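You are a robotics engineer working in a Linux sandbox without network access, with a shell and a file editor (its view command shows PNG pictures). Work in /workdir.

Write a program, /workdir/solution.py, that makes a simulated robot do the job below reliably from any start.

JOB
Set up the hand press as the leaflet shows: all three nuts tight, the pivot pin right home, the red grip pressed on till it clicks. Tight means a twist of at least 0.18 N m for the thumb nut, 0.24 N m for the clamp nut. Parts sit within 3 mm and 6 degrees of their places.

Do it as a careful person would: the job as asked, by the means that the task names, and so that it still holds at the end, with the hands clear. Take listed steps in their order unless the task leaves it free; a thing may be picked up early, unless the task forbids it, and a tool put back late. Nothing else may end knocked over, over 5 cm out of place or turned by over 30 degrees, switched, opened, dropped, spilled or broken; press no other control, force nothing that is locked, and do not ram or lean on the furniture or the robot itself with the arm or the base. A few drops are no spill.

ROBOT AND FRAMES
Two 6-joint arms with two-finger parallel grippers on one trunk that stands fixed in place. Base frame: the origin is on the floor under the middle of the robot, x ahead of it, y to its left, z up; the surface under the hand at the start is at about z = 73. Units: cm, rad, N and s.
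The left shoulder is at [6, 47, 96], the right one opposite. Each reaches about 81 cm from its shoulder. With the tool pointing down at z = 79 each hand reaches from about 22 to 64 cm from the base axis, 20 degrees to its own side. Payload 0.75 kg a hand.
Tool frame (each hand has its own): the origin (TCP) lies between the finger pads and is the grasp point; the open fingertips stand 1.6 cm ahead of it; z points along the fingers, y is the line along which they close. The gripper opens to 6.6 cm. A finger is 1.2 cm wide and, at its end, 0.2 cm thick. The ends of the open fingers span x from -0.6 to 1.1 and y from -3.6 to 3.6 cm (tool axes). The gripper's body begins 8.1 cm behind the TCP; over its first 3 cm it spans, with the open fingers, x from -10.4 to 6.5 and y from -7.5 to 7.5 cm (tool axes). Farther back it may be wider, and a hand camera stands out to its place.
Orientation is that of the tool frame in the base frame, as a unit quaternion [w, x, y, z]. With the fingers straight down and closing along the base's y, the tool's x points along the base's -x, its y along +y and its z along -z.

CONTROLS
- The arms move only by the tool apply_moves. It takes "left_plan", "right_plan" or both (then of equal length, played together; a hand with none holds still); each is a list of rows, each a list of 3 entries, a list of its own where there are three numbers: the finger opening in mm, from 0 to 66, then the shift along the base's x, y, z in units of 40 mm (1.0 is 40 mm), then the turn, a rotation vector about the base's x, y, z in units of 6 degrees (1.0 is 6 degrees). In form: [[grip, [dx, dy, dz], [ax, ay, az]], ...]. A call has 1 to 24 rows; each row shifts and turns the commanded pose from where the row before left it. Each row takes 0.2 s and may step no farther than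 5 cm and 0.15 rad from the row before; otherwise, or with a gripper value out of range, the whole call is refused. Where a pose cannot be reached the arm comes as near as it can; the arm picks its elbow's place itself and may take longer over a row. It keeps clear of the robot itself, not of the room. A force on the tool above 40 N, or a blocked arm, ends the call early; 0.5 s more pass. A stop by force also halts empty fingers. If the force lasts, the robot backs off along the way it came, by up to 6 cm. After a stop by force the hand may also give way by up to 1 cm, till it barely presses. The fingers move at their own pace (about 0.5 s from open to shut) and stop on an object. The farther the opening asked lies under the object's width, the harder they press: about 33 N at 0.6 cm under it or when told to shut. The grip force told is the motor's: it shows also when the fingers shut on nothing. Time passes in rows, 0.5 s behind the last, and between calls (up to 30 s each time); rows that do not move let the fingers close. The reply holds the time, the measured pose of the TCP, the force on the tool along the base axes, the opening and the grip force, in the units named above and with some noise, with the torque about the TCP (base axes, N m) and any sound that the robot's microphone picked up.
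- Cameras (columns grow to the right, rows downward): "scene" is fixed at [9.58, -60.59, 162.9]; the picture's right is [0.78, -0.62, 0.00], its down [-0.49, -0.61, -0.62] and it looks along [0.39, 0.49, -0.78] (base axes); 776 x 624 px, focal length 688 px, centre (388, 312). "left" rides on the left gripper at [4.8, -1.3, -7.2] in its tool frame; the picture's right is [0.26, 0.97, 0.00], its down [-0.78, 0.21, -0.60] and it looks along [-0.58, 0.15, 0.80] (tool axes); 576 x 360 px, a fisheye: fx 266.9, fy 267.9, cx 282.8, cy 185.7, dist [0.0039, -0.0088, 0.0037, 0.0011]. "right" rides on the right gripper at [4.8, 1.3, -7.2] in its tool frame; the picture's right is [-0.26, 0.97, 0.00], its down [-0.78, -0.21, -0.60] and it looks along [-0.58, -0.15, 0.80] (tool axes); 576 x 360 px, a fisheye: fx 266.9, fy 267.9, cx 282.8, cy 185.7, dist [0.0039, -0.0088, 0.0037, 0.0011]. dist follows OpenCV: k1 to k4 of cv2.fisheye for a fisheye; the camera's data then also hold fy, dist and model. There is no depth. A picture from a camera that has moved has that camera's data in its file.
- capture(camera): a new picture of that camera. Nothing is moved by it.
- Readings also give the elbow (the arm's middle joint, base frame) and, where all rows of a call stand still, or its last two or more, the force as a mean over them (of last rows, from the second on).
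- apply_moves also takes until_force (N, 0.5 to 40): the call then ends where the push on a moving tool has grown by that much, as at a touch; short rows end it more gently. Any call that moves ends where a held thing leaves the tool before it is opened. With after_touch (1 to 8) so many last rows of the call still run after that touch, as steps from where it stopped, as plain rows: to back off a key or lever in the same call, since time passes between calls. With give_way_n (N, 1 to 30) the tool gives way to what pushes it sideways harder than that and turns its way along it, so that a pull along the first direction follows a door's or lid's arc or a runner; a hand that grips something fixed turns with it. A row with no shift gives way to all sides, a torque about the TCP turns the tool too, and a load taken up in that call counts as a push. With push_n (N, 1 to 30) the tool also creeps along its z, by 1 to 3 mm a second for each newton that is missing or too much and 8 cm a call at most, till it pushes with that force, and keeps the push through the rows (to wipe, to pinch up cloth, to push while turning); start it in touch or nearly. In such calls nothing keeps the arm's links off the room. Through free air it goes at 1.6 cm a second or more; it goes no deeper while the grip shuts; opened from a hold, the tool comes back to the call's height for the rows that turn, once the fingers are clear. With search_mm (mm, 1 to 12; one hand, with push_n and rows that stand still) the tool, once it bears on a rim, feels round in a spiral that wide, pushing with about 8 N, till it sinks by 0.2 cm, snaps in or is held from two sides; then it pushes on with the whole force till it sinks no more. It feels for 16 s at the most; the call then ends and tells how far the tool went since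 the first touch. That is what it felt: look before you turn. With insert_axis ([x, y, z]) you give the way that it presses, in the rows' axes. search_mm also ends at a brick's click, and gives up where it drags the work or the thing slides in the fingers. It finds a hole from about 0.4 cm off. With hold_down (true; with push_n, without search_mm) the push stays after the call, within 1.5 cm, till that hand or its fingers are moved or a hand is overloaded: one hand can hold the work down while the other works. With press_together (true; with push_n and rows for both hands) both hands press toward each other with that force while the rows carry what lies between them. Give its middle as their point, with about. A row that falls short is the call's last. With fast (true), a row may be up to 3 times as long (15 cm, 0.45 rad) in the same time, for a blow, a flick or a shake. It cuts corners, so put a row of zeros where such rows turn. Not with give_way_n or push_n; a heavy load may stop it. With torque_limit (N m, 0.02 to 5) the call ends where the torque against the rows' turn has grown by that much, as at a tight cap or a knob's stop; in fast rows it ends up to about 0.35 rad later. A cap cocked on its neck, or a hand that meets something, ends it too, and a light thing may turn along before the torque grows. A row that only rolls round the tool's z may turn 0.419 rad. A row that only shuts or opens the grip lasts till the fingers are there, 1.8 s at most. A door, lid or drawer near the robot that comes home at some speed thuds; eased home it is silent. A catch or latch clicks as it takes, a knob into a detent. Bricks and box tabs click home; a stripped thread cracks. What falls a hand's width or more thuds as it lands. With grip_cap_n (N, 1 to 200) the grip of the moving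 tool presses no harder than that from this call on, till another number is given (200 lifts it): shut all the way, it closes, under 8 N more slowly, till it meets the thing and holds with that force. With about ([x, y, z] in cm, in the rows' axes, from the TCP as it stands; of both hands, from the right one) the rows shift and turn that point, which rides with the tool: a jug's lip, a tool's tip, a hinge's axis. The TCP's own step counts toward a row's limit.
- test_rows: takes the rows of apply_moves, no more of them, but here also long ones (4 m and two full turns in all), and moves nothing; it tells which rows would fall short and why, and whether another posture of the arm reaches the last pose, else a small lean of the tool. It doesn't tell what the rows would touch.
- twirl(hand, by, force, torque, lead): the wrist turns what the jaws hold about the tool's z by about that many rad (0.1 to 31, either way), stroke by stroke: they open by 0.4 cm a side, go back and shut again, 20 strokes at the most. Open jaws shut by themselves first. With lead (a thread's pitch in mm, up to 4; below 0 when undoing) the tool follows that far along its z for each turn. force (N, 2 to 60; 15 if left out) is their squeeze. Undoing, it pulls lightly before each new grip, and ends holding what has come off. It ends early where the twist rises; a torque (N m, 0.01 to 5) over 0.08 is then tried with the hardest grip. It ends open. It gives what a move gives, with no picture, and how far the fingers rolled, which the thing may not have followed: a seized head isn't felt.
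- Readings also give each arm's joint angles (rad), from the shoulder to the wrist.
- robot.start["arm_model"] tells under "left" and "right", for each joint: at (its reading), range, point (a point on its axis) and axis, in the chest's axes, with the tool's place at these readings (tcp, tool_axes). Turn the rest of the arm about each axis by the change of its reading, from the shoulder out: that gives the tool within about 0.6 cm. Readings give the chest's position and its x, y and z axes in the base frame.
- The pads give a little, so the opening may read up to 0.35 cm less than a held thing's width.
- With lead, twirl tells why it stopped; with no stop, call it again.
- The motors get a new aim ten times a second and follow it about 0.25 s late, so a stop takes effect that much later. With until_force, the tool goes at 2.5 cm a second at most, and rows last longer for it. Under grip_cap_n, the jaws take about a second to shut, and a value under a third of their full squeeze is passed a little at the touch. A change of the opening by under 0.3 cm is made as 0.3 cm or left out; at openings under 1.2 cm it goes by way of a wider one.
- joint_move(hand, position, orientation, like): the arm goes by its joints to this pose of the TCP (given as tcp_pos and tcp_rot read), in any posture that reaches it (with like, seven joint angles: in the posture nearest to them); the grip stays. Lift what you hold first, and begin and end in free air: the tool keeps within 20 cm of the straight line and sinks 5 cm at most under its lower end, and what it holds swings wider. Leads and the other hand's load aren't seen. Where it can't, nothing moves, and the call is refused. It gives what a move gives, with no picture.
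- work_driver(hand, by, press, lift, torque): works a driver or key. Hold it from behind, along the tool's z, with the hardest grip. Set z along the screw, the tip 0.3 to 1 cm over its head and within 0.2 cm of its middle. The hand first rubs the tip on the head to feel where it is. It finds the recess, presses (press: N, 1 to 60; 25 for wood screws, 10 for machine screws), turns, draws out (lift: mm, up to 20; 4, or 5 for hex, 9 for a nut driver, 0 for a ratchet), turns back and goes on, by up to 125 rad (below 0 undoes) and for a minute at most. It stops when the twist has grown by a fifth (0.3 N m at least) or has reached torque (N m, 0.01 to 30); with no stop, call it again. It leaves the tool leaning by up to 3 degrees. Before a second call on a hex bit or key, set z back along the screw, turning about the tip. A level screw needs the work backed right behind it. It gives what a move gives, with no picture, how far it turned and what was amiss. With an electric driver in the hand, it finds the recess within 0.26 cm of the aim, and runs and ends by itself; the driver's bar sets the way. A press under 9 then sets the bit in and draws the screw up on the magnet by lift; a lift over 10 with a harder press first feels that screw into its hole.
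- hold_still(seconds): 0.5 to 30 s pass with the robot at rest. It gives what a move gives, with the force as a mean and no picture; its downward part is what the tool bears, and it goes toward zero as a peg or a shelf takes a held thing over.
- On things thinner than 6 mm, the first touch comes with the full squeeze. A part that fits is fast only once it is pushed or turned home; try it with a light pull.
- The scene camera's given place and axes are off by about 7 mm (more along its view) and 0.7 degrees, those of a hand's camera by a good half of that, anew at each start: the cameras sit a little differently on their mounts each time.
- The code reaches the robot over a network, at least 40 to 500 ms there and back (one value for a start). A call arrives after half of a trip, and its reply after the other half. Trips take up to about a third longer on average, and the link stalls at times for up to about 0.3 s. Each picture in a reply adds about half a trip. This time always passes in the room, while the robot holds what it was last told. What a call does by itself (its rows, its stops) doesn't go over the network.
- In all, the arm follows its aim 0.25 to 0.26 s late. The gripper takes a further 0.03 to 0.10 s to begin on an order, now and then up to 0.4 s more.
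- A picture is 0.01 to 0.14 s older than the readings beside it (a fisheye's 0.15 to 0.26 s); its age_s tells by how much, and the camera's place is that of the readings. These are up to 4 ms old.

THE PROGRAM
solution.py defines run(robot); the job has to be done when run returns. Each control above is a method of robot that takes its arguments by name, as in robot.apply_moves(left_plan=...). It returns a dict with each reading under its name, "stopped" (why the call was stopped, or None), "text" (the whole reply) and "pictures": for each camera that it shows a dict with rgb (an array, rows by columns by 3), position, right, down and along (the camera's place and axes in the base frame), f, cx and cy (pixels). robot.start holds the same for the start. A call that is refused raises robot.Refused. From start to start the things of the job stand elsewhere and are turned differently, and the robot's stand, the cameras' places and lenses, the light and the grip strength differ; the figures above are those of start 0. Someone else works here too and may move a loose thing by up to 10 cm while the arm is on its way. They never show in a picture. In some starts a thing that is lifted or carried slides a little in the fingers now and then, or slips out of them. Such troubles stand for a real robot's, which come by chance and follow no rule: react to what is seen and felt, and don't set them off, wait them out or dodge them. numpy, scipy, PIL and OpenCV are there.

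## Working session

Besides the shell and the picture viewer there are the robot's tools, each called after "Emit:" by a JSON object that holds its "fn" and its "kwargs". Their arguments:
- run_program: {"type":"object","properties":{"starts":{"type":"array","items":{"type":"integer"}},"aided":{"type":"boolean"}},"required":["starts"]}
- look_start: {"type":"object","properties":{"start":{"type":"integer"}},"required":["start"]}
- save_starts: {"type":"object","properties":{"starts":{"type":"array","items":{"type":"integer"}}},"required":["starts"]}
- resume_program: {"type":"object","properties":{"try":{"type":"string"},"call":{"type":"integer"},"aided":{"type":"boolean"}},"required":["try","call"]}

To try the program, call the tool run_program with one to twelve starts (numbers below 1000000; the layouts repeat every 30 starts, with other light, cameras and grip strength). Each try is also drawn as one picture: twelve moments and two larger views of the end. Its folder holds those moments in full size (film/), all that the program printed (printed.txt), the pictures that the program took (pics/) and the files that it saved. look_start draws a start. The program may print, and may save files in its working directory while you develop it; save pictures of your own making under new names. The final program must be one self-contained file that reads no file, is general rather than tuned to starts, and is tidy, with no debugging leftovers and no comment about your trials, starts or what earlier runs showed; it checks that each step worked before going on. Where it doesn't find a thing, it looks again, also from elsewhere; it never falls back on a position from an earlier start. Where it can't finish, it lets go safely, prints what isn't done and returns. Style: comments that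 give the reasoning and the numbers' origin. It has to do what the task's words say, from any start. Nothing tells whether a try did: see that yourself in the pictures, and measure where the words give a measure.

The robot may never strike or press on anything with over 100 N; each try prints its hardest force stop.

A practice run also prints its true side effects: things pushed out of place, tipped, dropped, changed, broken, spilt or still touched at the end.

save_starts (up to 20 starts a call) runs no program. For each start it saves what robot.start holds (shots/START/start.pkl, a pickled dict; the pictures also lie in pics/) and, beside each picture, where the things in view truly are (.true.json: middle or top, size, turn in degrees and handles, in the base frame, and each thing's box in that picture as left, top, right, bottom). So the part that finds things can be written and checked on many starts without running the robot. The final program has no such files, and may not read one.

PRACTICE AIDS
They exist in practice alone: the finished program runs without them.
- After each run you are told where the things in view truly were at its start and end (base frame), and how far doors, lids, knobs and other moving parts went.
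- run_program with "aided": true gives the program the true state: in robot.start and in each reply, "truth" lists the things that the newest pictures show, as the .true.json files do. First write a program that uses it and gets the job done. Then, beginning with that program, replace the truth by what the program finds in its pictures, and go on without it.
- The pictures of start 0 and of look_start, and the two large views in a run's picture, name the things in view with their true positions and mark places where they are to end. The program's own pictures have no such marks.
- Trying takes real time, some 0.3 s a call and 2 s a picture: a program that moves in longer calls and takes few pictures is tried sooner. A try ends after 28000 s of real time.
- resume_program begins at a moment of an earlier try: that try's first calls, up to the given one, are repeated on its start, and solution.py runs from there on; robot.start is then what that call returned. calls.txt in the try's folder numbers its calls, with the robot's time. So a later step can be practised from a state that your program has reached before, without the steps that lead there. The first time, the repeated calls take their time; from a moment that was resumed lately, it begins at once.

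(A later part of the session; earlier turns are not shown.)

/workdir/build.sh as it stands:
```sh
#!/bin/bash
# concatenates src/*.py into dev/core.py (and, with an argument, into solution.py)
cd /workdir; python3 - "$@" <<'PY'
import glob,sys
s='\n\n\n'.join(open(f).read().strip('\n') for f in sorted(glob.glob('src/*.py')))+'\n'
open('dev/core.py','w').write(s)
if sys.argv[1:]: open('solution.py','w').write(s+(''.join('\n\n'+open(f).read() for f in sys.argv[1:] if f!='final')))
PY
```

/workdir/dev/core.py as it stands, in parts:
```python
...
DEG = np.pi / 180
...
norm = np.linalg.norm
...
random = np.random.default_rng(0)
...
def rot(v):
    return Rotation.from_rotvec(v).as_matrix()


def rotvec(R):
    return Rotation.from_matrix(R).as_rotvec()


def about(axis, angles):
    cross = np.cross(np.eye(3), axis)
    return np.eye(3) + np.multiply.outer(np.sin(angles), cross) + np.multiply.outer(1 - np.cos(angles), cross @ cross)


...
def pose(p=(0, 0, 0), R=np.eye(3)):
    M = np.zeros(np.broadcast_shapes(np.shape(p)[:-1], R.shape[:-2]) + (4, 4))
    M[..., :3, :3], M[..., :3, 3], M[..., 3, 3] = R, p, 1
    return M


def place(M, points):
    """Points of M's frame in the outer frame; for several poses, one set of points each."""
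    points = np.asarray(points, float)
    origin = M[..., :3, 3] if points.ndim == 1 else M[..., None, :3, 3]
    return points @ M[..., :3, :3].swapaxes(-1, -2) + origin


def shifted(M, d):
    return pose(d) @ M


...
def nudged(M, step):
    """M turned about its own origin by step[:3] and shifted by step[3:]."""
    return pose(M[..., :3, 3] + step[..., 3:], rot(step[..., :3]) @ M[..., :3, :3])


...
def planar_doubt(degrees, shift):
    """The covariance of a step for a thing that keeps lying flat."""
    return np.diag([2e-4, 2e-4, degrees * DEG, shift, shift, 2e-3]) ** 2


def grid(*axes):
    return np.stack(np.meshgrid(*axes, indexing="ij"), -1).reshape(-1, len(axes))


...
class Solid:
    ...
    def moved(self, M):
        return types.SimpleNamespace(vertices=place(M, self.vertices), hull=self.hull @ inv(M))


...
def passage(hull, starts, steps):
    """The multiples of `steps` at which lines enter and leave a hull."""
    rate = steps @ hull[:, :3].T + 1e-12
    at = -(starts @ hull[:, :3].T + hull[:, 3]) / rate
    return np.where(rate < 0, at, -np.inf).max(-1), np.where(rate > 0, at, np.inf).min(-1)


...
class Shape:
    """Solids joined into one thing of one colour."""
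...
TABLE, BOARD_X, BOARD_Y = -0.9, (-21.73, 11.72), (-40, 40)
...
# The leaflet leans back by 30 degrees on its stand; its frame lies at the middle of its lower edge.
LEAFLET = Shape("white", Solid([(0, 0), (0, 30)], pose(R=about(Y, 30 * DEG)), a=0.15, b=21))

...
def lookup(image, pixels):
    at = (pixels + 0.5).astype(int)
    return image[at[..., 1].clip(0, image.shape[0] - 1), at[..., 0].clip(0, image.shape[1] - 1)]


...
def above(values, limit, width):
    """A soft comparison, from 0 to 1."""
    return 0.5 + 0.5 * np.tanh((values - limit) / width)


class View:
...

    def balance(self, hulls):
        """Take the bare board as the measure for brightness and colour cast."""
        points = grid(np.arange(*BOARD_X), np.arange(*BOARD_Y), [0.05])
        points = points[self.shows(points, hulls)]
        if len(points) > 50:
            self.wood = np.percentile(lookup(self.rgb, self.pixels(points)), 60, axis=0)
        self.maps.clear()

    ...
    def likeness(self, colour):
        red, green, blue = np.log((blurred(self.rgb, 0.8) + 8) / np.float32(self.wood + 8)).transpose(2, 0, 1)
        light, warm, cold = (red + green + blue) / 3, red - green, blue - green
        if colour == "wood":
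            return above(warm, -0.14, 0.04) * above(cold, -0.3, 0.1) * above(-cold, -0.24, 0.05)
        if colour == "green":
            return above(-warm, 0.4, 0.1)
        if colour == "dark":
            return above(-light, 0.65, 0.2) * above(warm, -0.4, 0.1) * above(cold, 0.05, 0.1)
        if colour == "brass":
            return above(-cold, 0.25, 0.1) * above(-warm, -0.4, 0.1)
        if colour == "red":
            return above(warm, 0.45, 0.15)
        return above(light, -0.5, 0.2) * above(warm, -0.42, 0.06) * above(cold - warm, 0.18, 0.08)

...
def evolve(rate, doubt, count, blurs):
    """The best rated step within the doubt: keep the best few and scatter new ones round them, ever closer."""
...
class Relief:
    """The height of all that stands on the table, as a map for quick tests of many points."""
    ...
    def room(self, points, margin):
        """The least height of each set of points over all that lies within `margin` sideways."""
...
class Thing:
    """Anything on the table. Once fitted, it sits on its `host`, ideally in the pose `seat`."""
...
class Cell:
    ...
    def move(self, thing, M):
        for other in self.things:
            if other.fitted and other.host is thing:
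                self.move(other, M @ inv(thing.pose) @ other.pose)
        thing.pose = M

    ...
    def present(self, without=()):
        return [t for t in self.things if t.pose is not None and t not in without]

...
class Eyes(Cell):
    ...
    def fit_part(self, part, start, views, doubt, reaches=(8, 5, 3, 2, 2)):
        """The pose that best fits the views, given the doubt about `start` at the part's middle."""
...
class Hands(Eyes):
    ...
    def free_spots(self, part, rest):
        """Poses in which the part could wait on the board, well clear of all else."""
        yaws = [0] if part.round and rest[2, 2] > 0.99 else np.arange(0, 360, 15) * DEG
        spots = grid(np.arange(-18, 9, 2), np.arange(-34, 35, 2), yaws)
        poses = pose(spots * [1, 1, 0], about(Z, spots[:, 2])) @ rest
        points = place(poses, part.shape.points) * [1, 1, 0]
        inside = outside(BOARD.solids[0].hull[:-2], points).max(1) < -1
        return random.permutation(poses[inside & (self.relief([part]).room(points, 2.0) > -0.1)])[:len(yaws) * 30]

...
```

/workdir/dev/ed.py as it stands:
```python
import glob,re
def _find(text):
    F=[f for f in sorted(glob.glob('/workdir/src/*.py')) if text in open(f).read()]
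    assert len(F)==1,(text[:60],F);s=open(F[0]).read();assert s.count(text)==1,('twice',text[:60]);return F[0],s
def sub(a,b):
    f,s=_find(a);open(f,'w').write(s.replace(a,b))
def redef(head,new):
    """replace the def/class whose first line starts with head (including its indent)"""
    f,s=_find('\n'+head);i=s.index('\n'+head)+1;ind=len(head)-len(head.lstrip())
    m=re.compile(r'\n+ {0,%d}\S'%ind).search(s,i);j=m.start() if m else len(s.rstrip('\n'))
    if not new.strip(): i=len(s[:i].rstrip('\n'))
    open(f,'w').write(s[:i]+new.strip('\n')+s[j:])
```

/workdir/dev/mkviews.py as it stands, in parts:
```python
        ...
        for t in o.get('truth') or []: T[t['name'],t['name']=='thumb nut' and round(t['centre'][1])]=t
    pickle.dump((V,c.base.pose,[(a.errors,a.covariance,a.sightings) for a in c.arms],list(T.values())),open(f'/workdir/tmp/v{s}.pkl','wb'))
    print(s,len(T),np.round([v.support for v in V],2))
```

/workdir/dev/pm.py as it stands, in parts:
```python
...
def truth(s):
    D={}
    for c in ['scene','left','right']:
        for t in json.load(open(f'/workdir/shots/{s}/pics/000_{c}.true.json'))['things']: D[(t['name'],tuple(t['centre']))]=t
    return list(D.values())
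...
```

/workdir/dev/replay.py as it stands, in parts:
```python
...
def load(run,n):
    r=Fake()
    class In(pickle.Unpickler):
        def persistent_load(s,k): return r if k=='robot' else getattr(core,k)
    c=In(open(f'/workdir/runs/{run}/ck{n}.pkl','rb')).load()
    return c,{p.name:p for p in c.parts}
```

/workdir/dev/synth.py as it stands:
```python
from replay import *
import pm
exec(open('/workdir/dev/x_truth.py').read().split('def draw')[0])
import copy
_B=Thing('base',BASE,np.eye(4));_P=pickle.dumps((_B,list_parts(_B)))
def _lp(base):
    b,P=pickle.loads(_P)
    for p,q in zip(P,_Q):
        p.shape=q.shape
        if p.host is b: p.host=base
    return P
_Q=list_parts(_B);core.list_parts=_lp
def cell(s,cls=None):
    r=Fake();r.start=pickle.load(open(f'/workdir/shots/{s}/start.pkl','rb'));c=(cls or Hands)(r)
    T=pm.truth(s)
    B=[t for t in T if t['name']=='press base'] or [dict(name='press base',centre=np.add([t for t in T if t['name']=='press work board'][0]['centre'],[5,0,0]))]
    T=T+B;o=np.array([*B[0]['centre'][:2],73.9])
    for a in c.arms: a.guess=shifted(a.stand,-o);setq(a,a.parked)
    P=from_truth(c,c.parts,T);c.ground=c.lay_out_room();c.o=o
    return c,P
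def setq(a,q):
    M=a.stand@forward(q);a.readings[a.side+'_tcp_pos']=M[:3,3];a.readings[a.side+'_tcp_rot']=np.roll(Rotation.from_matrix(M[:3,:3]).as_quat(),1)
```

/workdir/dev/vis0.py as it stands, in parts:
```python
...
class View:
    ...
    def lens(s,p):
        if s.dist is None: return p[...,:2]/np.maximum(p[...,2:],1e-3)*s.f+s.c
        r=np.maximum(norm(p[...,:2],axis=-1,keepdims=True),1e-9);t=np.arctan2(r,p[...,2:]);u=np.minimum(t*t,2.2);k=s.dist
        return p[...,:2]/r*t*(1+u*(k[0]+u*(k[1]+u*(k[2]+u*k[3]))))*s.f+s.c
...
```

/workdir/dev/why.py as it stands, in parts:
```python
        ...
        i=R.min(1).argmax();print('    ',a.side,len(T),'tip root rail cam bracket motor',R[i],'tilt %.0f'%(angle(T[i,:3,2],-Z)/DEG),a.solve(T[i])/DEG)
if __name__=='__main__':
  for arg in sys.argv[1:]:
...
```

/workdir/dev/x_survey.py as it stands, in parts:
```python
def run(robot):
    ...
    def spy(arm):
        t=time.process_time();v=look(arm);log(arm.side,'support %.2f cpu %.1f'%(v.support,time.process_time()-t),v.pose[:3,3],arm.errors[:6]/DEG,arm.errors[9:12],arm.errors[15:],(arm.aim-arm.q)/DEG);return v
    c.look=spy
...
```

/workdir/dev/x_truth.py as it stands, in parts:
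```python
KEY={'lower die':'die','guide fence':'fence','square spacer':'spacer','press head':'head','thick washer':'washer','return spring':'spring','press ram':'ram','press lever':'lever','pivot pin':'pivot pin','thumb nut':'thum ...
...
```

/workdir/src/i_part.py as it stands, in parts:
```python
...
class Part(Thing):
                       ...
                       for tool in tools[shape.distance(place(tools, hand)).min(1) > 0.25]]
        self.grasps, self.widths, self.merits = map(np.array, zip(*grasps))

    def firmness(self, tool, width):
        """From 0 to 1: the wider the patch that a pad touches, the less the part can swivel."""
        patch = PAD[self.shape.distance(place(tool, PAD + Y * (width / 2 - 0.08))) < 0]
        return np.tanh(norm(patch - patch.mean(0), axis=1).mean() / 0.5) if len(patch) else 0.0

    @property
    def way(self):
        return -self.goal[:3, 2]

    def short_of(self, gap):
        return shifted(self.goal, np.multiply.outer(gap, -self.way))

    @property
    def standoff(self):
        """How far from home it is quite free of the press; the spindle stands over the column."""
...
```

View /workdir/tmp/a.jpg

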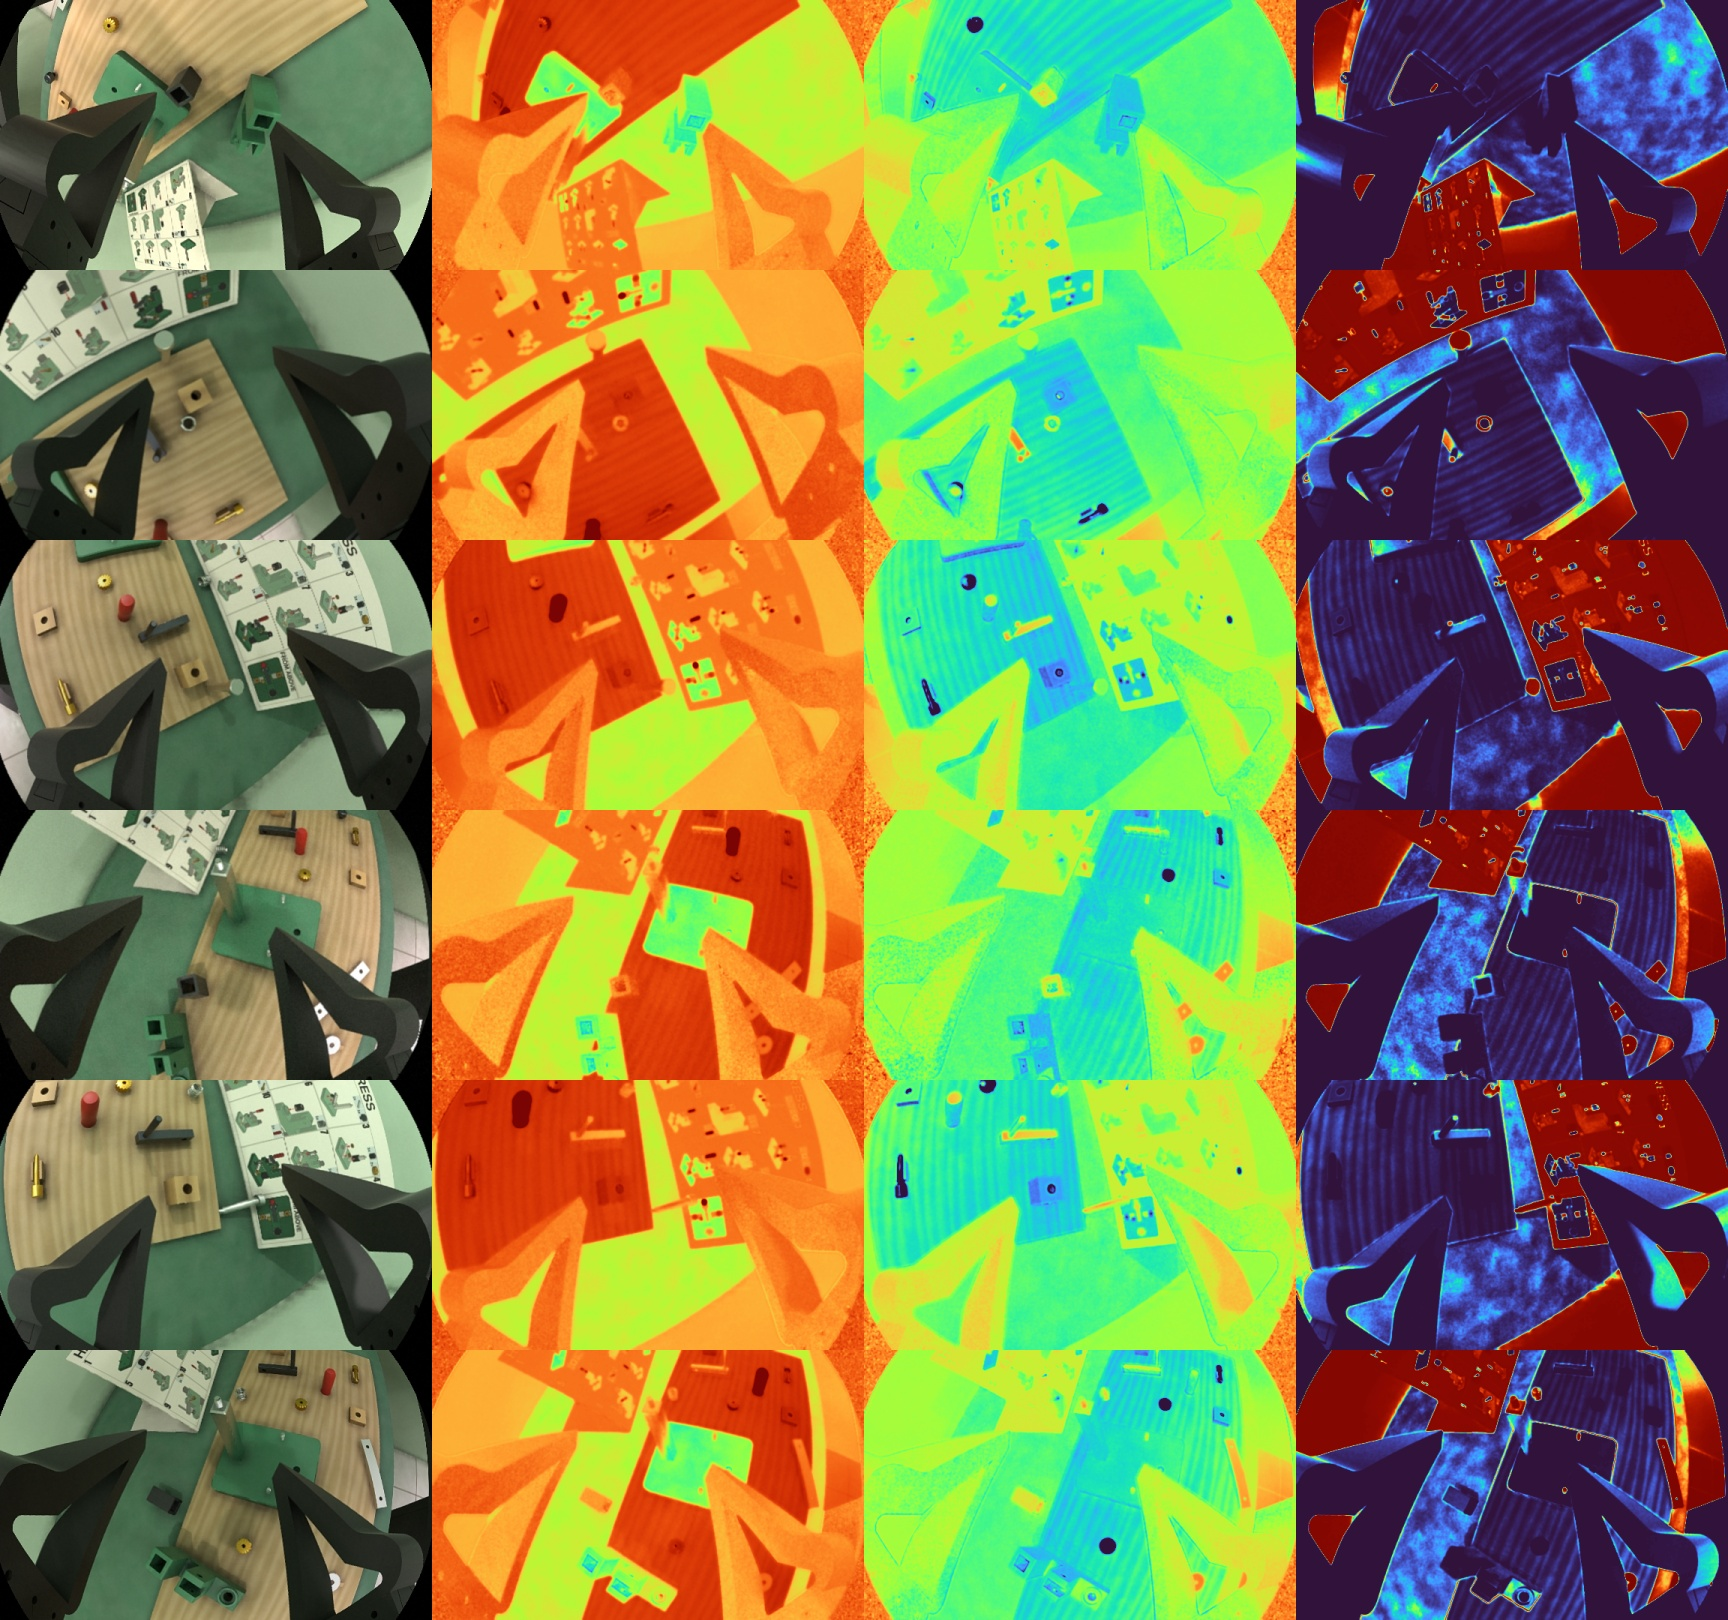

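```bash
cd /workdir && ./py - <<'E'
from synth import *
for s in range(30):
    T=pm.truth(s);b=[t for t in T if t['name']=='press work board'][0];o=np.array([b['centre'][0]+5,b['centre'][1],73.9])
    L=[t for t in T if t['name']=='leaflet']
    out=[]
    for t in T:
        if t['name'] in KEY:
            p=np.array(t['centre'])-o
            if (t['tilt']>3 and t['name']!='pivot pin') or p[0]>10.5 or p[0]<-21 or abs(p[1])>39: out.append('%s(%.1f,%.1f,%.1f)y%d t%d'%(KEY[t['name']],*p,t['yaw'],t['tilt']))
    miss=[v for k,v in KEY.items() if sum(t['name']==k for t in T)<1+(k=='thumb nut')]
    print(s,'%.0f,%.0f'%tuple(o[:2]-.5),L and 'L(%.0f,%.0f)%d'%(*(np.array(L[0]['centre'])-o)[:2],L[0]['yaw']+90),' '.join(out),'MISS' if miss else '',*miss)
E
```

```text
0 50,-8 L(27,-26)-1 spring(11.6,-31.7,1.1)y162 t0 ram(11.3,-23.1,4.6)y-141 t0 
1 50,2 L(27,-28)-2 die(-21.3,-10.8,1.2)y48 t0 fence(-23.6,12.5,-0.3)y85 t0 head(15.8,14.2,3.9)y34 t6 ram(11.4,-31.9,4.6)y24 t0 
2 45,-8 [] die(-3.5,-41.4,0.3)y176 t0 ram(11.2,-16.8,4.6)y-79 t0 
3 55,-3 [] spacer(10.7,21.1,2.7)y-161 t0 
4 50,2 [] die(-21.4,-33.1,1.2)y-149 t0 
5 50,2 [] die(-23.7,-9.2,0.4)y90 t90 spacer(16.1,10.4,0.7)y-61 t90 clamp nut(-22.6,15.1,0.7)y-134 t24 
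6 55,-3 [] spacer(13.2,15.4,2.4)y-133 t20 
7 45,-3 [] fence(-22.4,-17.6,0.4)y-80 t19 
8 50,-8 [] spacer(14.4,3.4,1.8)y-161 t0 spring(13.9,13.9,0.2)y178 t0 ram(13.5,-32.8,3.7)y-88 t0 
9 50,2 [] die(-21.1,-14.4,1.2)y-144 t0 spacer(11.6,1.5,2.7)y9 t0 head(11.2,22.8,4.3)y140 t0 
10 50,2 [] clamp nut(-21.5,25.4,1.0)y-59 t0 MISS spring
11 50,2 L(26,-25)1 spring(14.7,-16.7,0.1)y-83 t90 
12 55,2 [] die(-21.3,12.5,1.2)y-3 t0 spring(11.2,-17.7,1.1)y176 t0 
13 50,2 [] spacer(16.7,11.5,0.7)y-8 t90 ram(16.2,-36.4,1.0)y72 t71 
14 50,2 [] spring(11.7,-35.2,1.1)y30 t0 
15 45,2 L(28,-26)4 spacer(11.4,19.6,2.7)y138 t0 spring(13.7,-1.5,0.1)y90 t90 ram(13.5,-17.7,3.7)y-106 t0 
16 55,-3 [] spacer(14.2,15.5,2.2)y-148 t20 spring(11.5,-38.7,1.1)y-38 t0 
17 50,2 []  
18 50,2 [] spring(11.7,-15.1,1.1)y-126 t0 ram(16.2,-38.5,1.2)y-105 t68 
19 50,2 [] spacer(14.8,8.5,1.8)y113 t0 spring(14.8,14.4,0.2)y-54 t0 ram(12.5,-15.6,3.7)y-87 t0 
20 50,-3 [] fence(-21.1,-19.3,0.6)y-73 t0 spring(14.5,-31.4,0.1)y88 t90 clamp nut(-21.2,31.4,1.0)y-44 t0 
21 50,-3 L(27,-29)-5 clamp nut(-22.9,23.2,0.6)y-95 t21 
22 55,-3 [] die(-23.8,8.1,0.4)y91 t90 ram(11.5,-23.5,4.6)y-72 t0 MISS spring
23 45,-3 [] spacer(14.5,18.3,1.8)y-17 t0 spring(11.5,-11.0,1.1)y-120 t0 ram(12.6,-24.3,3.7)y37 t0 
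24 50,2 [] spacer(17.6,9.2,0.7)y-173 t90 
25 50,2 L(24,-29)3 die(-22.4,-27.7,0.3)y75 t0 spacer(14.8,18.6,1.8)y68 t0 MISS spring
26 55,2 [] spacer(11.1,21.3,2.7)y131 t0 
27 50,-8 [] die(-21.6,-31.6,1.2)y71 t0 
28 50,2 [] spacer(17.2,12.6,0.7)y-72 t90 spring(13.3,-27.7,0.2)y-132 t0 
29 50,-8 L(29,-27)13  
```

```bash
cd /workdir && git --version >/dev/null 2>&1; mkdir -p bak && cp -r src bak/src_ctx7a && mv src/i_part.py src/g0_part.py && mv src/g0_part.py src/i_part.py && cat > src/i_seek.py <<'E'
# ---------------------------------------------------------------- finding the loose parts

class Haze:
    """The space over the table, each cell with the share of views that see a colour through it."""
    CELL, CORNER, SIZE = 0.4, np.array([-36, -60, TABLE]), (170, 300, 28)
    RIM = 22            # cells; half the length of the longest part and a little more

    def __init__(self, views, things, colour):
        cells = np.float32(grid(*map(np.arange, self.SIZE)) * self.CELL + self.CORNER)
        total, count = np.zeros((2, len(cells)), np.float32)
        for view in views:
            away = norm(cells - view.pose[:3, 3], axis=1)
            near = np.flatnonzero(away < 52)
            pixels = view.pixels(cells[near])
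            seen = away[near] < lookup(view.free_range(things, colour), pixels)
            weight = seen * (30 / np.maximum(away[near], 20)) ** 2
            total[near] += weight * lookup(view.likeness(colour), pixels)
            count[near] += weight
        self.share = (total / (count + 0.5)).reshape(self.SIZE).transpose(2, 0, 1).copy()
        self.middles = cells.reshape(*self.SIZE, 3)[self.RIM:-self.RIM, self.RIM:-self.RIM, 0]

    def along(self, points):
        """The mean share at these points, for each place of the table that they may be shifted to."""
        rows, columns = self.middles.shape[:2]
        cells = np.round((points - TABLE * Z) / self.CELL).astype(int) + [self.RIM, self.RIM, 0]
        cells = cells.clip(0, [2 * self.RIM, 2 * self.RIM, self.SIZE[2] - 1])
        return sum(self.share[k, i:i + rows, j:j + columns] for i, j, k in cells) / len(cells)

    def guesses(self, part, floor):
        """Poses in which the part's upper side has the colour and the air beside it hasn't, best first."""
        levels = -floor.room(self.middles[:, :, None] * [1, 1, 0], 0)
        found = []
        for rest in part.rests:
            top, beside = part.seen_from_above(rest)
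            turns = pose(R=about(Z, part.yaws(rest, 10)))
            for level in np.unique(levels):
                contrast = np.array([self.along(place(M, top) + level * Z) - self.along(place(M, beside) + level * Z)
                                     for M in turns])
                best = contrast.max(0) * cv2.dilate(np.uint8(levels == level), np.ones((3, 3)))
                for i, j in np.argwhere((best > 0.1) & (best == cv2.dilate(best, np.ones((7, 7))))):
                    M = turns[contrast[:, i, j].argmax()] @ rest
                    found.append((best[i, j], shifted(M, [*self.middles[i, j, :2], level])))
        return sorted(found, key=lambda guess: -guess[0])
E
./py - <<'E'
from ed import *
sub('''            return above(-warm, 0.4, 0.1)
''','''            return (above(-warm, 0.4, 0.1) + above(-warm - cold, 0.58, 0.08)) / 2    # the table is a duller green
''')
sub('''    def balance(self, hulls):''','''    def free_range(self, things, colour):
        """How far each pixel sees: up to the known things, and nothing where these explain the colour."""
        width, height = self.lens.size
        across = (grid(np.arange(1, height, 3), np.arange(1, width, 3))[:, ::-1] - self.lens.centre) / self.lens.focal
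        rays = rot(np.c_[-across[:, 1], across[:, 0], 0 * across[:, 0]])[..., 2] @ self.pose[:3, :3].T
        ranges = np.full(len(rays), 99, np.float32)
        for thing in things:
            for solid in thing.shape.solids:
                enter, leave = passage(solid.moved(thing.pose).hull, self.pose[:3, 3], rays)
                hit = (enter > 0) & (enter < leave)
                ranges[hit] = np.minimum(ranges[hit], enter[hit] * (thing.shape.colour != colour))
        ranges = cv2.erode(ranges.reshape(height // 3, -1), np.ones((3, 3)))
        return cv2.resize(ranges, (width, height), interpolation=cv2.INTER_NEAREST) * self.open

    def balance(self, hulls):''')
sub('LEAFLET = Shape("white"','LEAFLET = Shape("steel"')
sub('''    @property
    def way(self):''','''    def yaws(self, rest, degrees):
        return np.arange(0, 1 if self.round and abs(rest[2, 2]) > 0.99 else 360, degrees) * DEG

    def seen_from_above(self, rest):
        """Points on its upper side, and points just as high in the air beside it."""
        feet = grid(*[np.arange(-9, 9, 0.3)] * 2, [0])
        spans = [passage(solid.moved(rest).hull, feet, Z) for solid in self.shape.solids]
        heights = np.max([np.where(bottom < top, top, 0) for bottom, top in spans], axis=0)
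        inside = heights > 0
        gap, nearest = cKDTree(feet[inside]).query(feet)
        feet[:, 2] = heights[inside][nearest] - 0.1
        return [random.permutation(feet[chosen])[:50] for chosen in (inside, (gap > 0.4) & (gap < 1.2))]

    @property
    def way(self):''')
sub("        yaws = [0] if part.round and rest[2, 2] > 0.99 else np.arange(0, 360, 15) * DEG\n","        yaws = part.yaws(rest, 15)\n")
E
./build.sh; cat > dev/t_find.py <<'E'
from synth import *
def setup(s,cls=None):
    c,P=cell(s-30,cls);V,B,A,_=pickle.load(open(f'/workdir/tmp/v{s}.pkl','rb'));c.move(c.base,B)
    c.things=c.landmarks+c.parts
    for p in c.parts: p.pose=None
    T={}
    for t in pm.truth(s-30):
        T.setdefault(KEY.get(t['name'],t['name']),[]).append(dict(t,p=np.array(t['centre'])-c.o))
    return c,P,V[2:],T
if __name__=='__main__':
  for s in map(int,sys.argv[1:]):
    c,P,V,T=setup(s);t0=time.process_time()
    L=Thing('leaflet',LEAFLET);start=pose([20,0,TABLE]);D=planar_doubt(12,4);D[4,4]=25**2
    def rate(steps,blur):
        f,l=sum(v.rate(LEAFLET,nudged(start,steps),blur) for v in V);return f/(l+600)
    M=nudged(start,evolve(rate,D,1000,(14,14,14,7,7,4)));L.pose,e=c.fit_part(L,M,V,planar_doubt(3,1));c.things.append(L)
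    print(s,'leaflet',L.pose[:2,3],rotvec(L.pose[:3,:3])[2]/DEG,'%.2f'%e.support,T.get('leaflet') and T['leaflet'][0]['p'],'cpu %.1f'%(time.process_time()-t0))
    floor=Relief([x.moved(t.pose) for t in(c.board,c.base) for x in t.shape.solids]);out=[]
    for col in('green','red','dark','brass','steel'):
        H=Haze(V,c.present([c.board]),col)
        for p in c.parts:
            if p.shape.colour==col and not p.name.startswith('right'):
                G=H.guesses(p,floor)
                for t in T.get(p.name.replace('left ',''),[]):
                    d=[norm(place(M,p.shape.centre)-t['p']) for _,M in G];k=[i for i,x in enumerate(d) if x<1.3]
                    out.append('%s %s'%(p.name[:6],'%d:%.2f'%(k[0],G[k[0]][0]) if k else 'NONE'))
    print('  ',' '.join(out),'cpu %.1f'%(time.process_time()-t0))
E
./py t_find.py 31 35 36 37 40 41 > tmp/o1 & ./py t_find.py 43 48 51 52 55 58 >tmp/o2; wait; cat tmp/o1 tmp/o2
```

```text
31 leaflet [ 17.24 -27.99] -1.94168612337235 0.71 [ 26.6 -28.   12.4] cpu 1.8
   head NONE red gr 0:0.45 die 10:0.32 spacer 0:0.57 clamp  9:0.28 lever 0:0.42 left t 0:0.65 left t 1:0.59 pivot  8:0.25 fence 0:0.47 washer 32:0.15 spring 3:0.46 ram 0:0.69 cpu 16.3
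35 leaflet [ 15.43 -29.29] -4.24096720699812 0.76 None cpu 1.6
   head 0:0.39 red gr 0:0.45 die 9:0.30 spacer 3:0.39 clamp  0:0.45 lever 0:0.32 left t 0:0.73 left t 1:0.59 pivot  NONE fence 0:0.57 washer NONE spring 0:0.59 ram 0:0.79 cpu 17.1
36 leaflet [ 15.13 -29.06] -2.692624045337029 0.69 None cpu 1.9
   head 0:0.46 red gr 0:0.61 die 8:0.29 spacer 0:0.46 clamp  4:0.28 lever 0:0.38 left t 0:0.67 left t 1:0.53 pivot  NONE fence 0:0.71 washer 22:0.20 spring 4:0.52 ram 0:0.76 cpu 16.6
37 leaflet [ 19.28 -22.51] -2.591655585046709 0.70 None cpu 1.7
   head 1:0.34 red gr 0:0.46 die 2:0.30 spacer 0:0.50 clamp  17:0.18 lever 0:0.42 left t 4:0.37 left t 0:0.72 pivot  NONE fence 12:0.32 washer NONE spring 7:0.34 ram 0:0.70 cpu 15.8
40 leaflet [ 20.57 -24.9 ] -6.452400296078539 0.63 None cpu 1.8
   head 0:0.39 red gr 1:0.52 die 4:0.32 spacer 0:0.47 clamp  19:0.15 lever 0:0.40 left t 0:0.75 left t 1:0.69 pivot  NONE fence 0:0.59 washer 9:0.19 ram 0:0.75 cpu 16.4
41 leaflet [ 16.35 -25.35] 0.43975690797578115 0.68 [ 25.6 -25.1  12.4] cpu 1.8
   head 0:0.43 red gr 0:0.50 die 0:0.36 spacer 0:0.52 clamp  7:0.25 lever 0:0.38 left t 1:0.55 left t 0:0.60 pivot  9:0.19 fence 0:0.60 washer NONE spring 11:0.35 ram 0:0.62 cpu 18.0
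43 leaflet [ 18.88 -25.29] 7.145341853479341 0.70 None cpu 1.9
   head 0:0.39 red gr 1:0.52 die 34:0.17 spacer 0:0.44 clamp  4:0.35 lever 0:0.41 left t 1:0.66 left t 0:0.67 pivot  NONE fence 0:0.56 washer 44:0.13 spring 4:0.50 ram 3:0.42 cpu 15.6
48 leaflet [ 20.06 -23.19] -0.8099707424895636 0.67 None cpu 1.8
   head 0:0.36 red gr 0:0.46 die 13:0.23 spacer 0:0.46 clamp  NONE lever 0:0.43 left t 2:0.39 left t 0:0.72 pivot  6:0.19 fence 0:0.73 washer 43:0.13 spring 3:0.51 ram NONE cpu 15.5
51 leaflet [ 17.92 -28.72] -5.219673802234706 0.72 [ 27.2 -29.4  12.4] cpu 1.8
   head 0:0.41 red gr 0:0.55 die 20:0.22 spacer 0:0.49 clamp  6:0.27 lever 0:0.44 left t 0:0.70 left t 3:0.45 pivot  NONE fence 0:0.68 washer 14:0.23 spring 1:0.53 ram 0:0.77 cpu 16.4
52 leaflet [ 20.03 -24.54] 5.198650098647605 0.75 None cpu 1.5
   head 0:0.37 red gr 0:0.53 die 2:0.33 spacer 0:0.52 clamp  11:0.21 lever 0:0.45 left t 0:0.61 left t 5:0.35 pivot  2:0.32 fence 0:0.53 washer 6:0.25 ram 0:0.68 cpu 16.3
55 leaflet [ 14.56 -29.06] 2.7577841334259654 0.71 [ 23.9 -28.7  12.4] cpu 1.8
   head 0:0.35 red gr 0:0.56 die 1:0.35 spacer 0:0.47 clamp  6:0.29 lever 0:0.40 left t 0:0.68 left t 3:0.51 pivot  NONE fence 0:0.54 washer 36:0.13 ram 0:0.85 cpu 17.1
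58 leaflet [ 18.33 -31.33] 3.1495008939219327 0.70 None cpu 1.9
   head 0:0.33 red gr 0:0.65 die 1:0.38 spacer 0:0.44 clamp  16:0.22 lever 0:0.42 left t 1:0.70 left t 0:0.82 pivot  9:0.30 fence 2:0.34 washer NONE spring 5:0.45 ram 1:0.45 cpu 17.2
```

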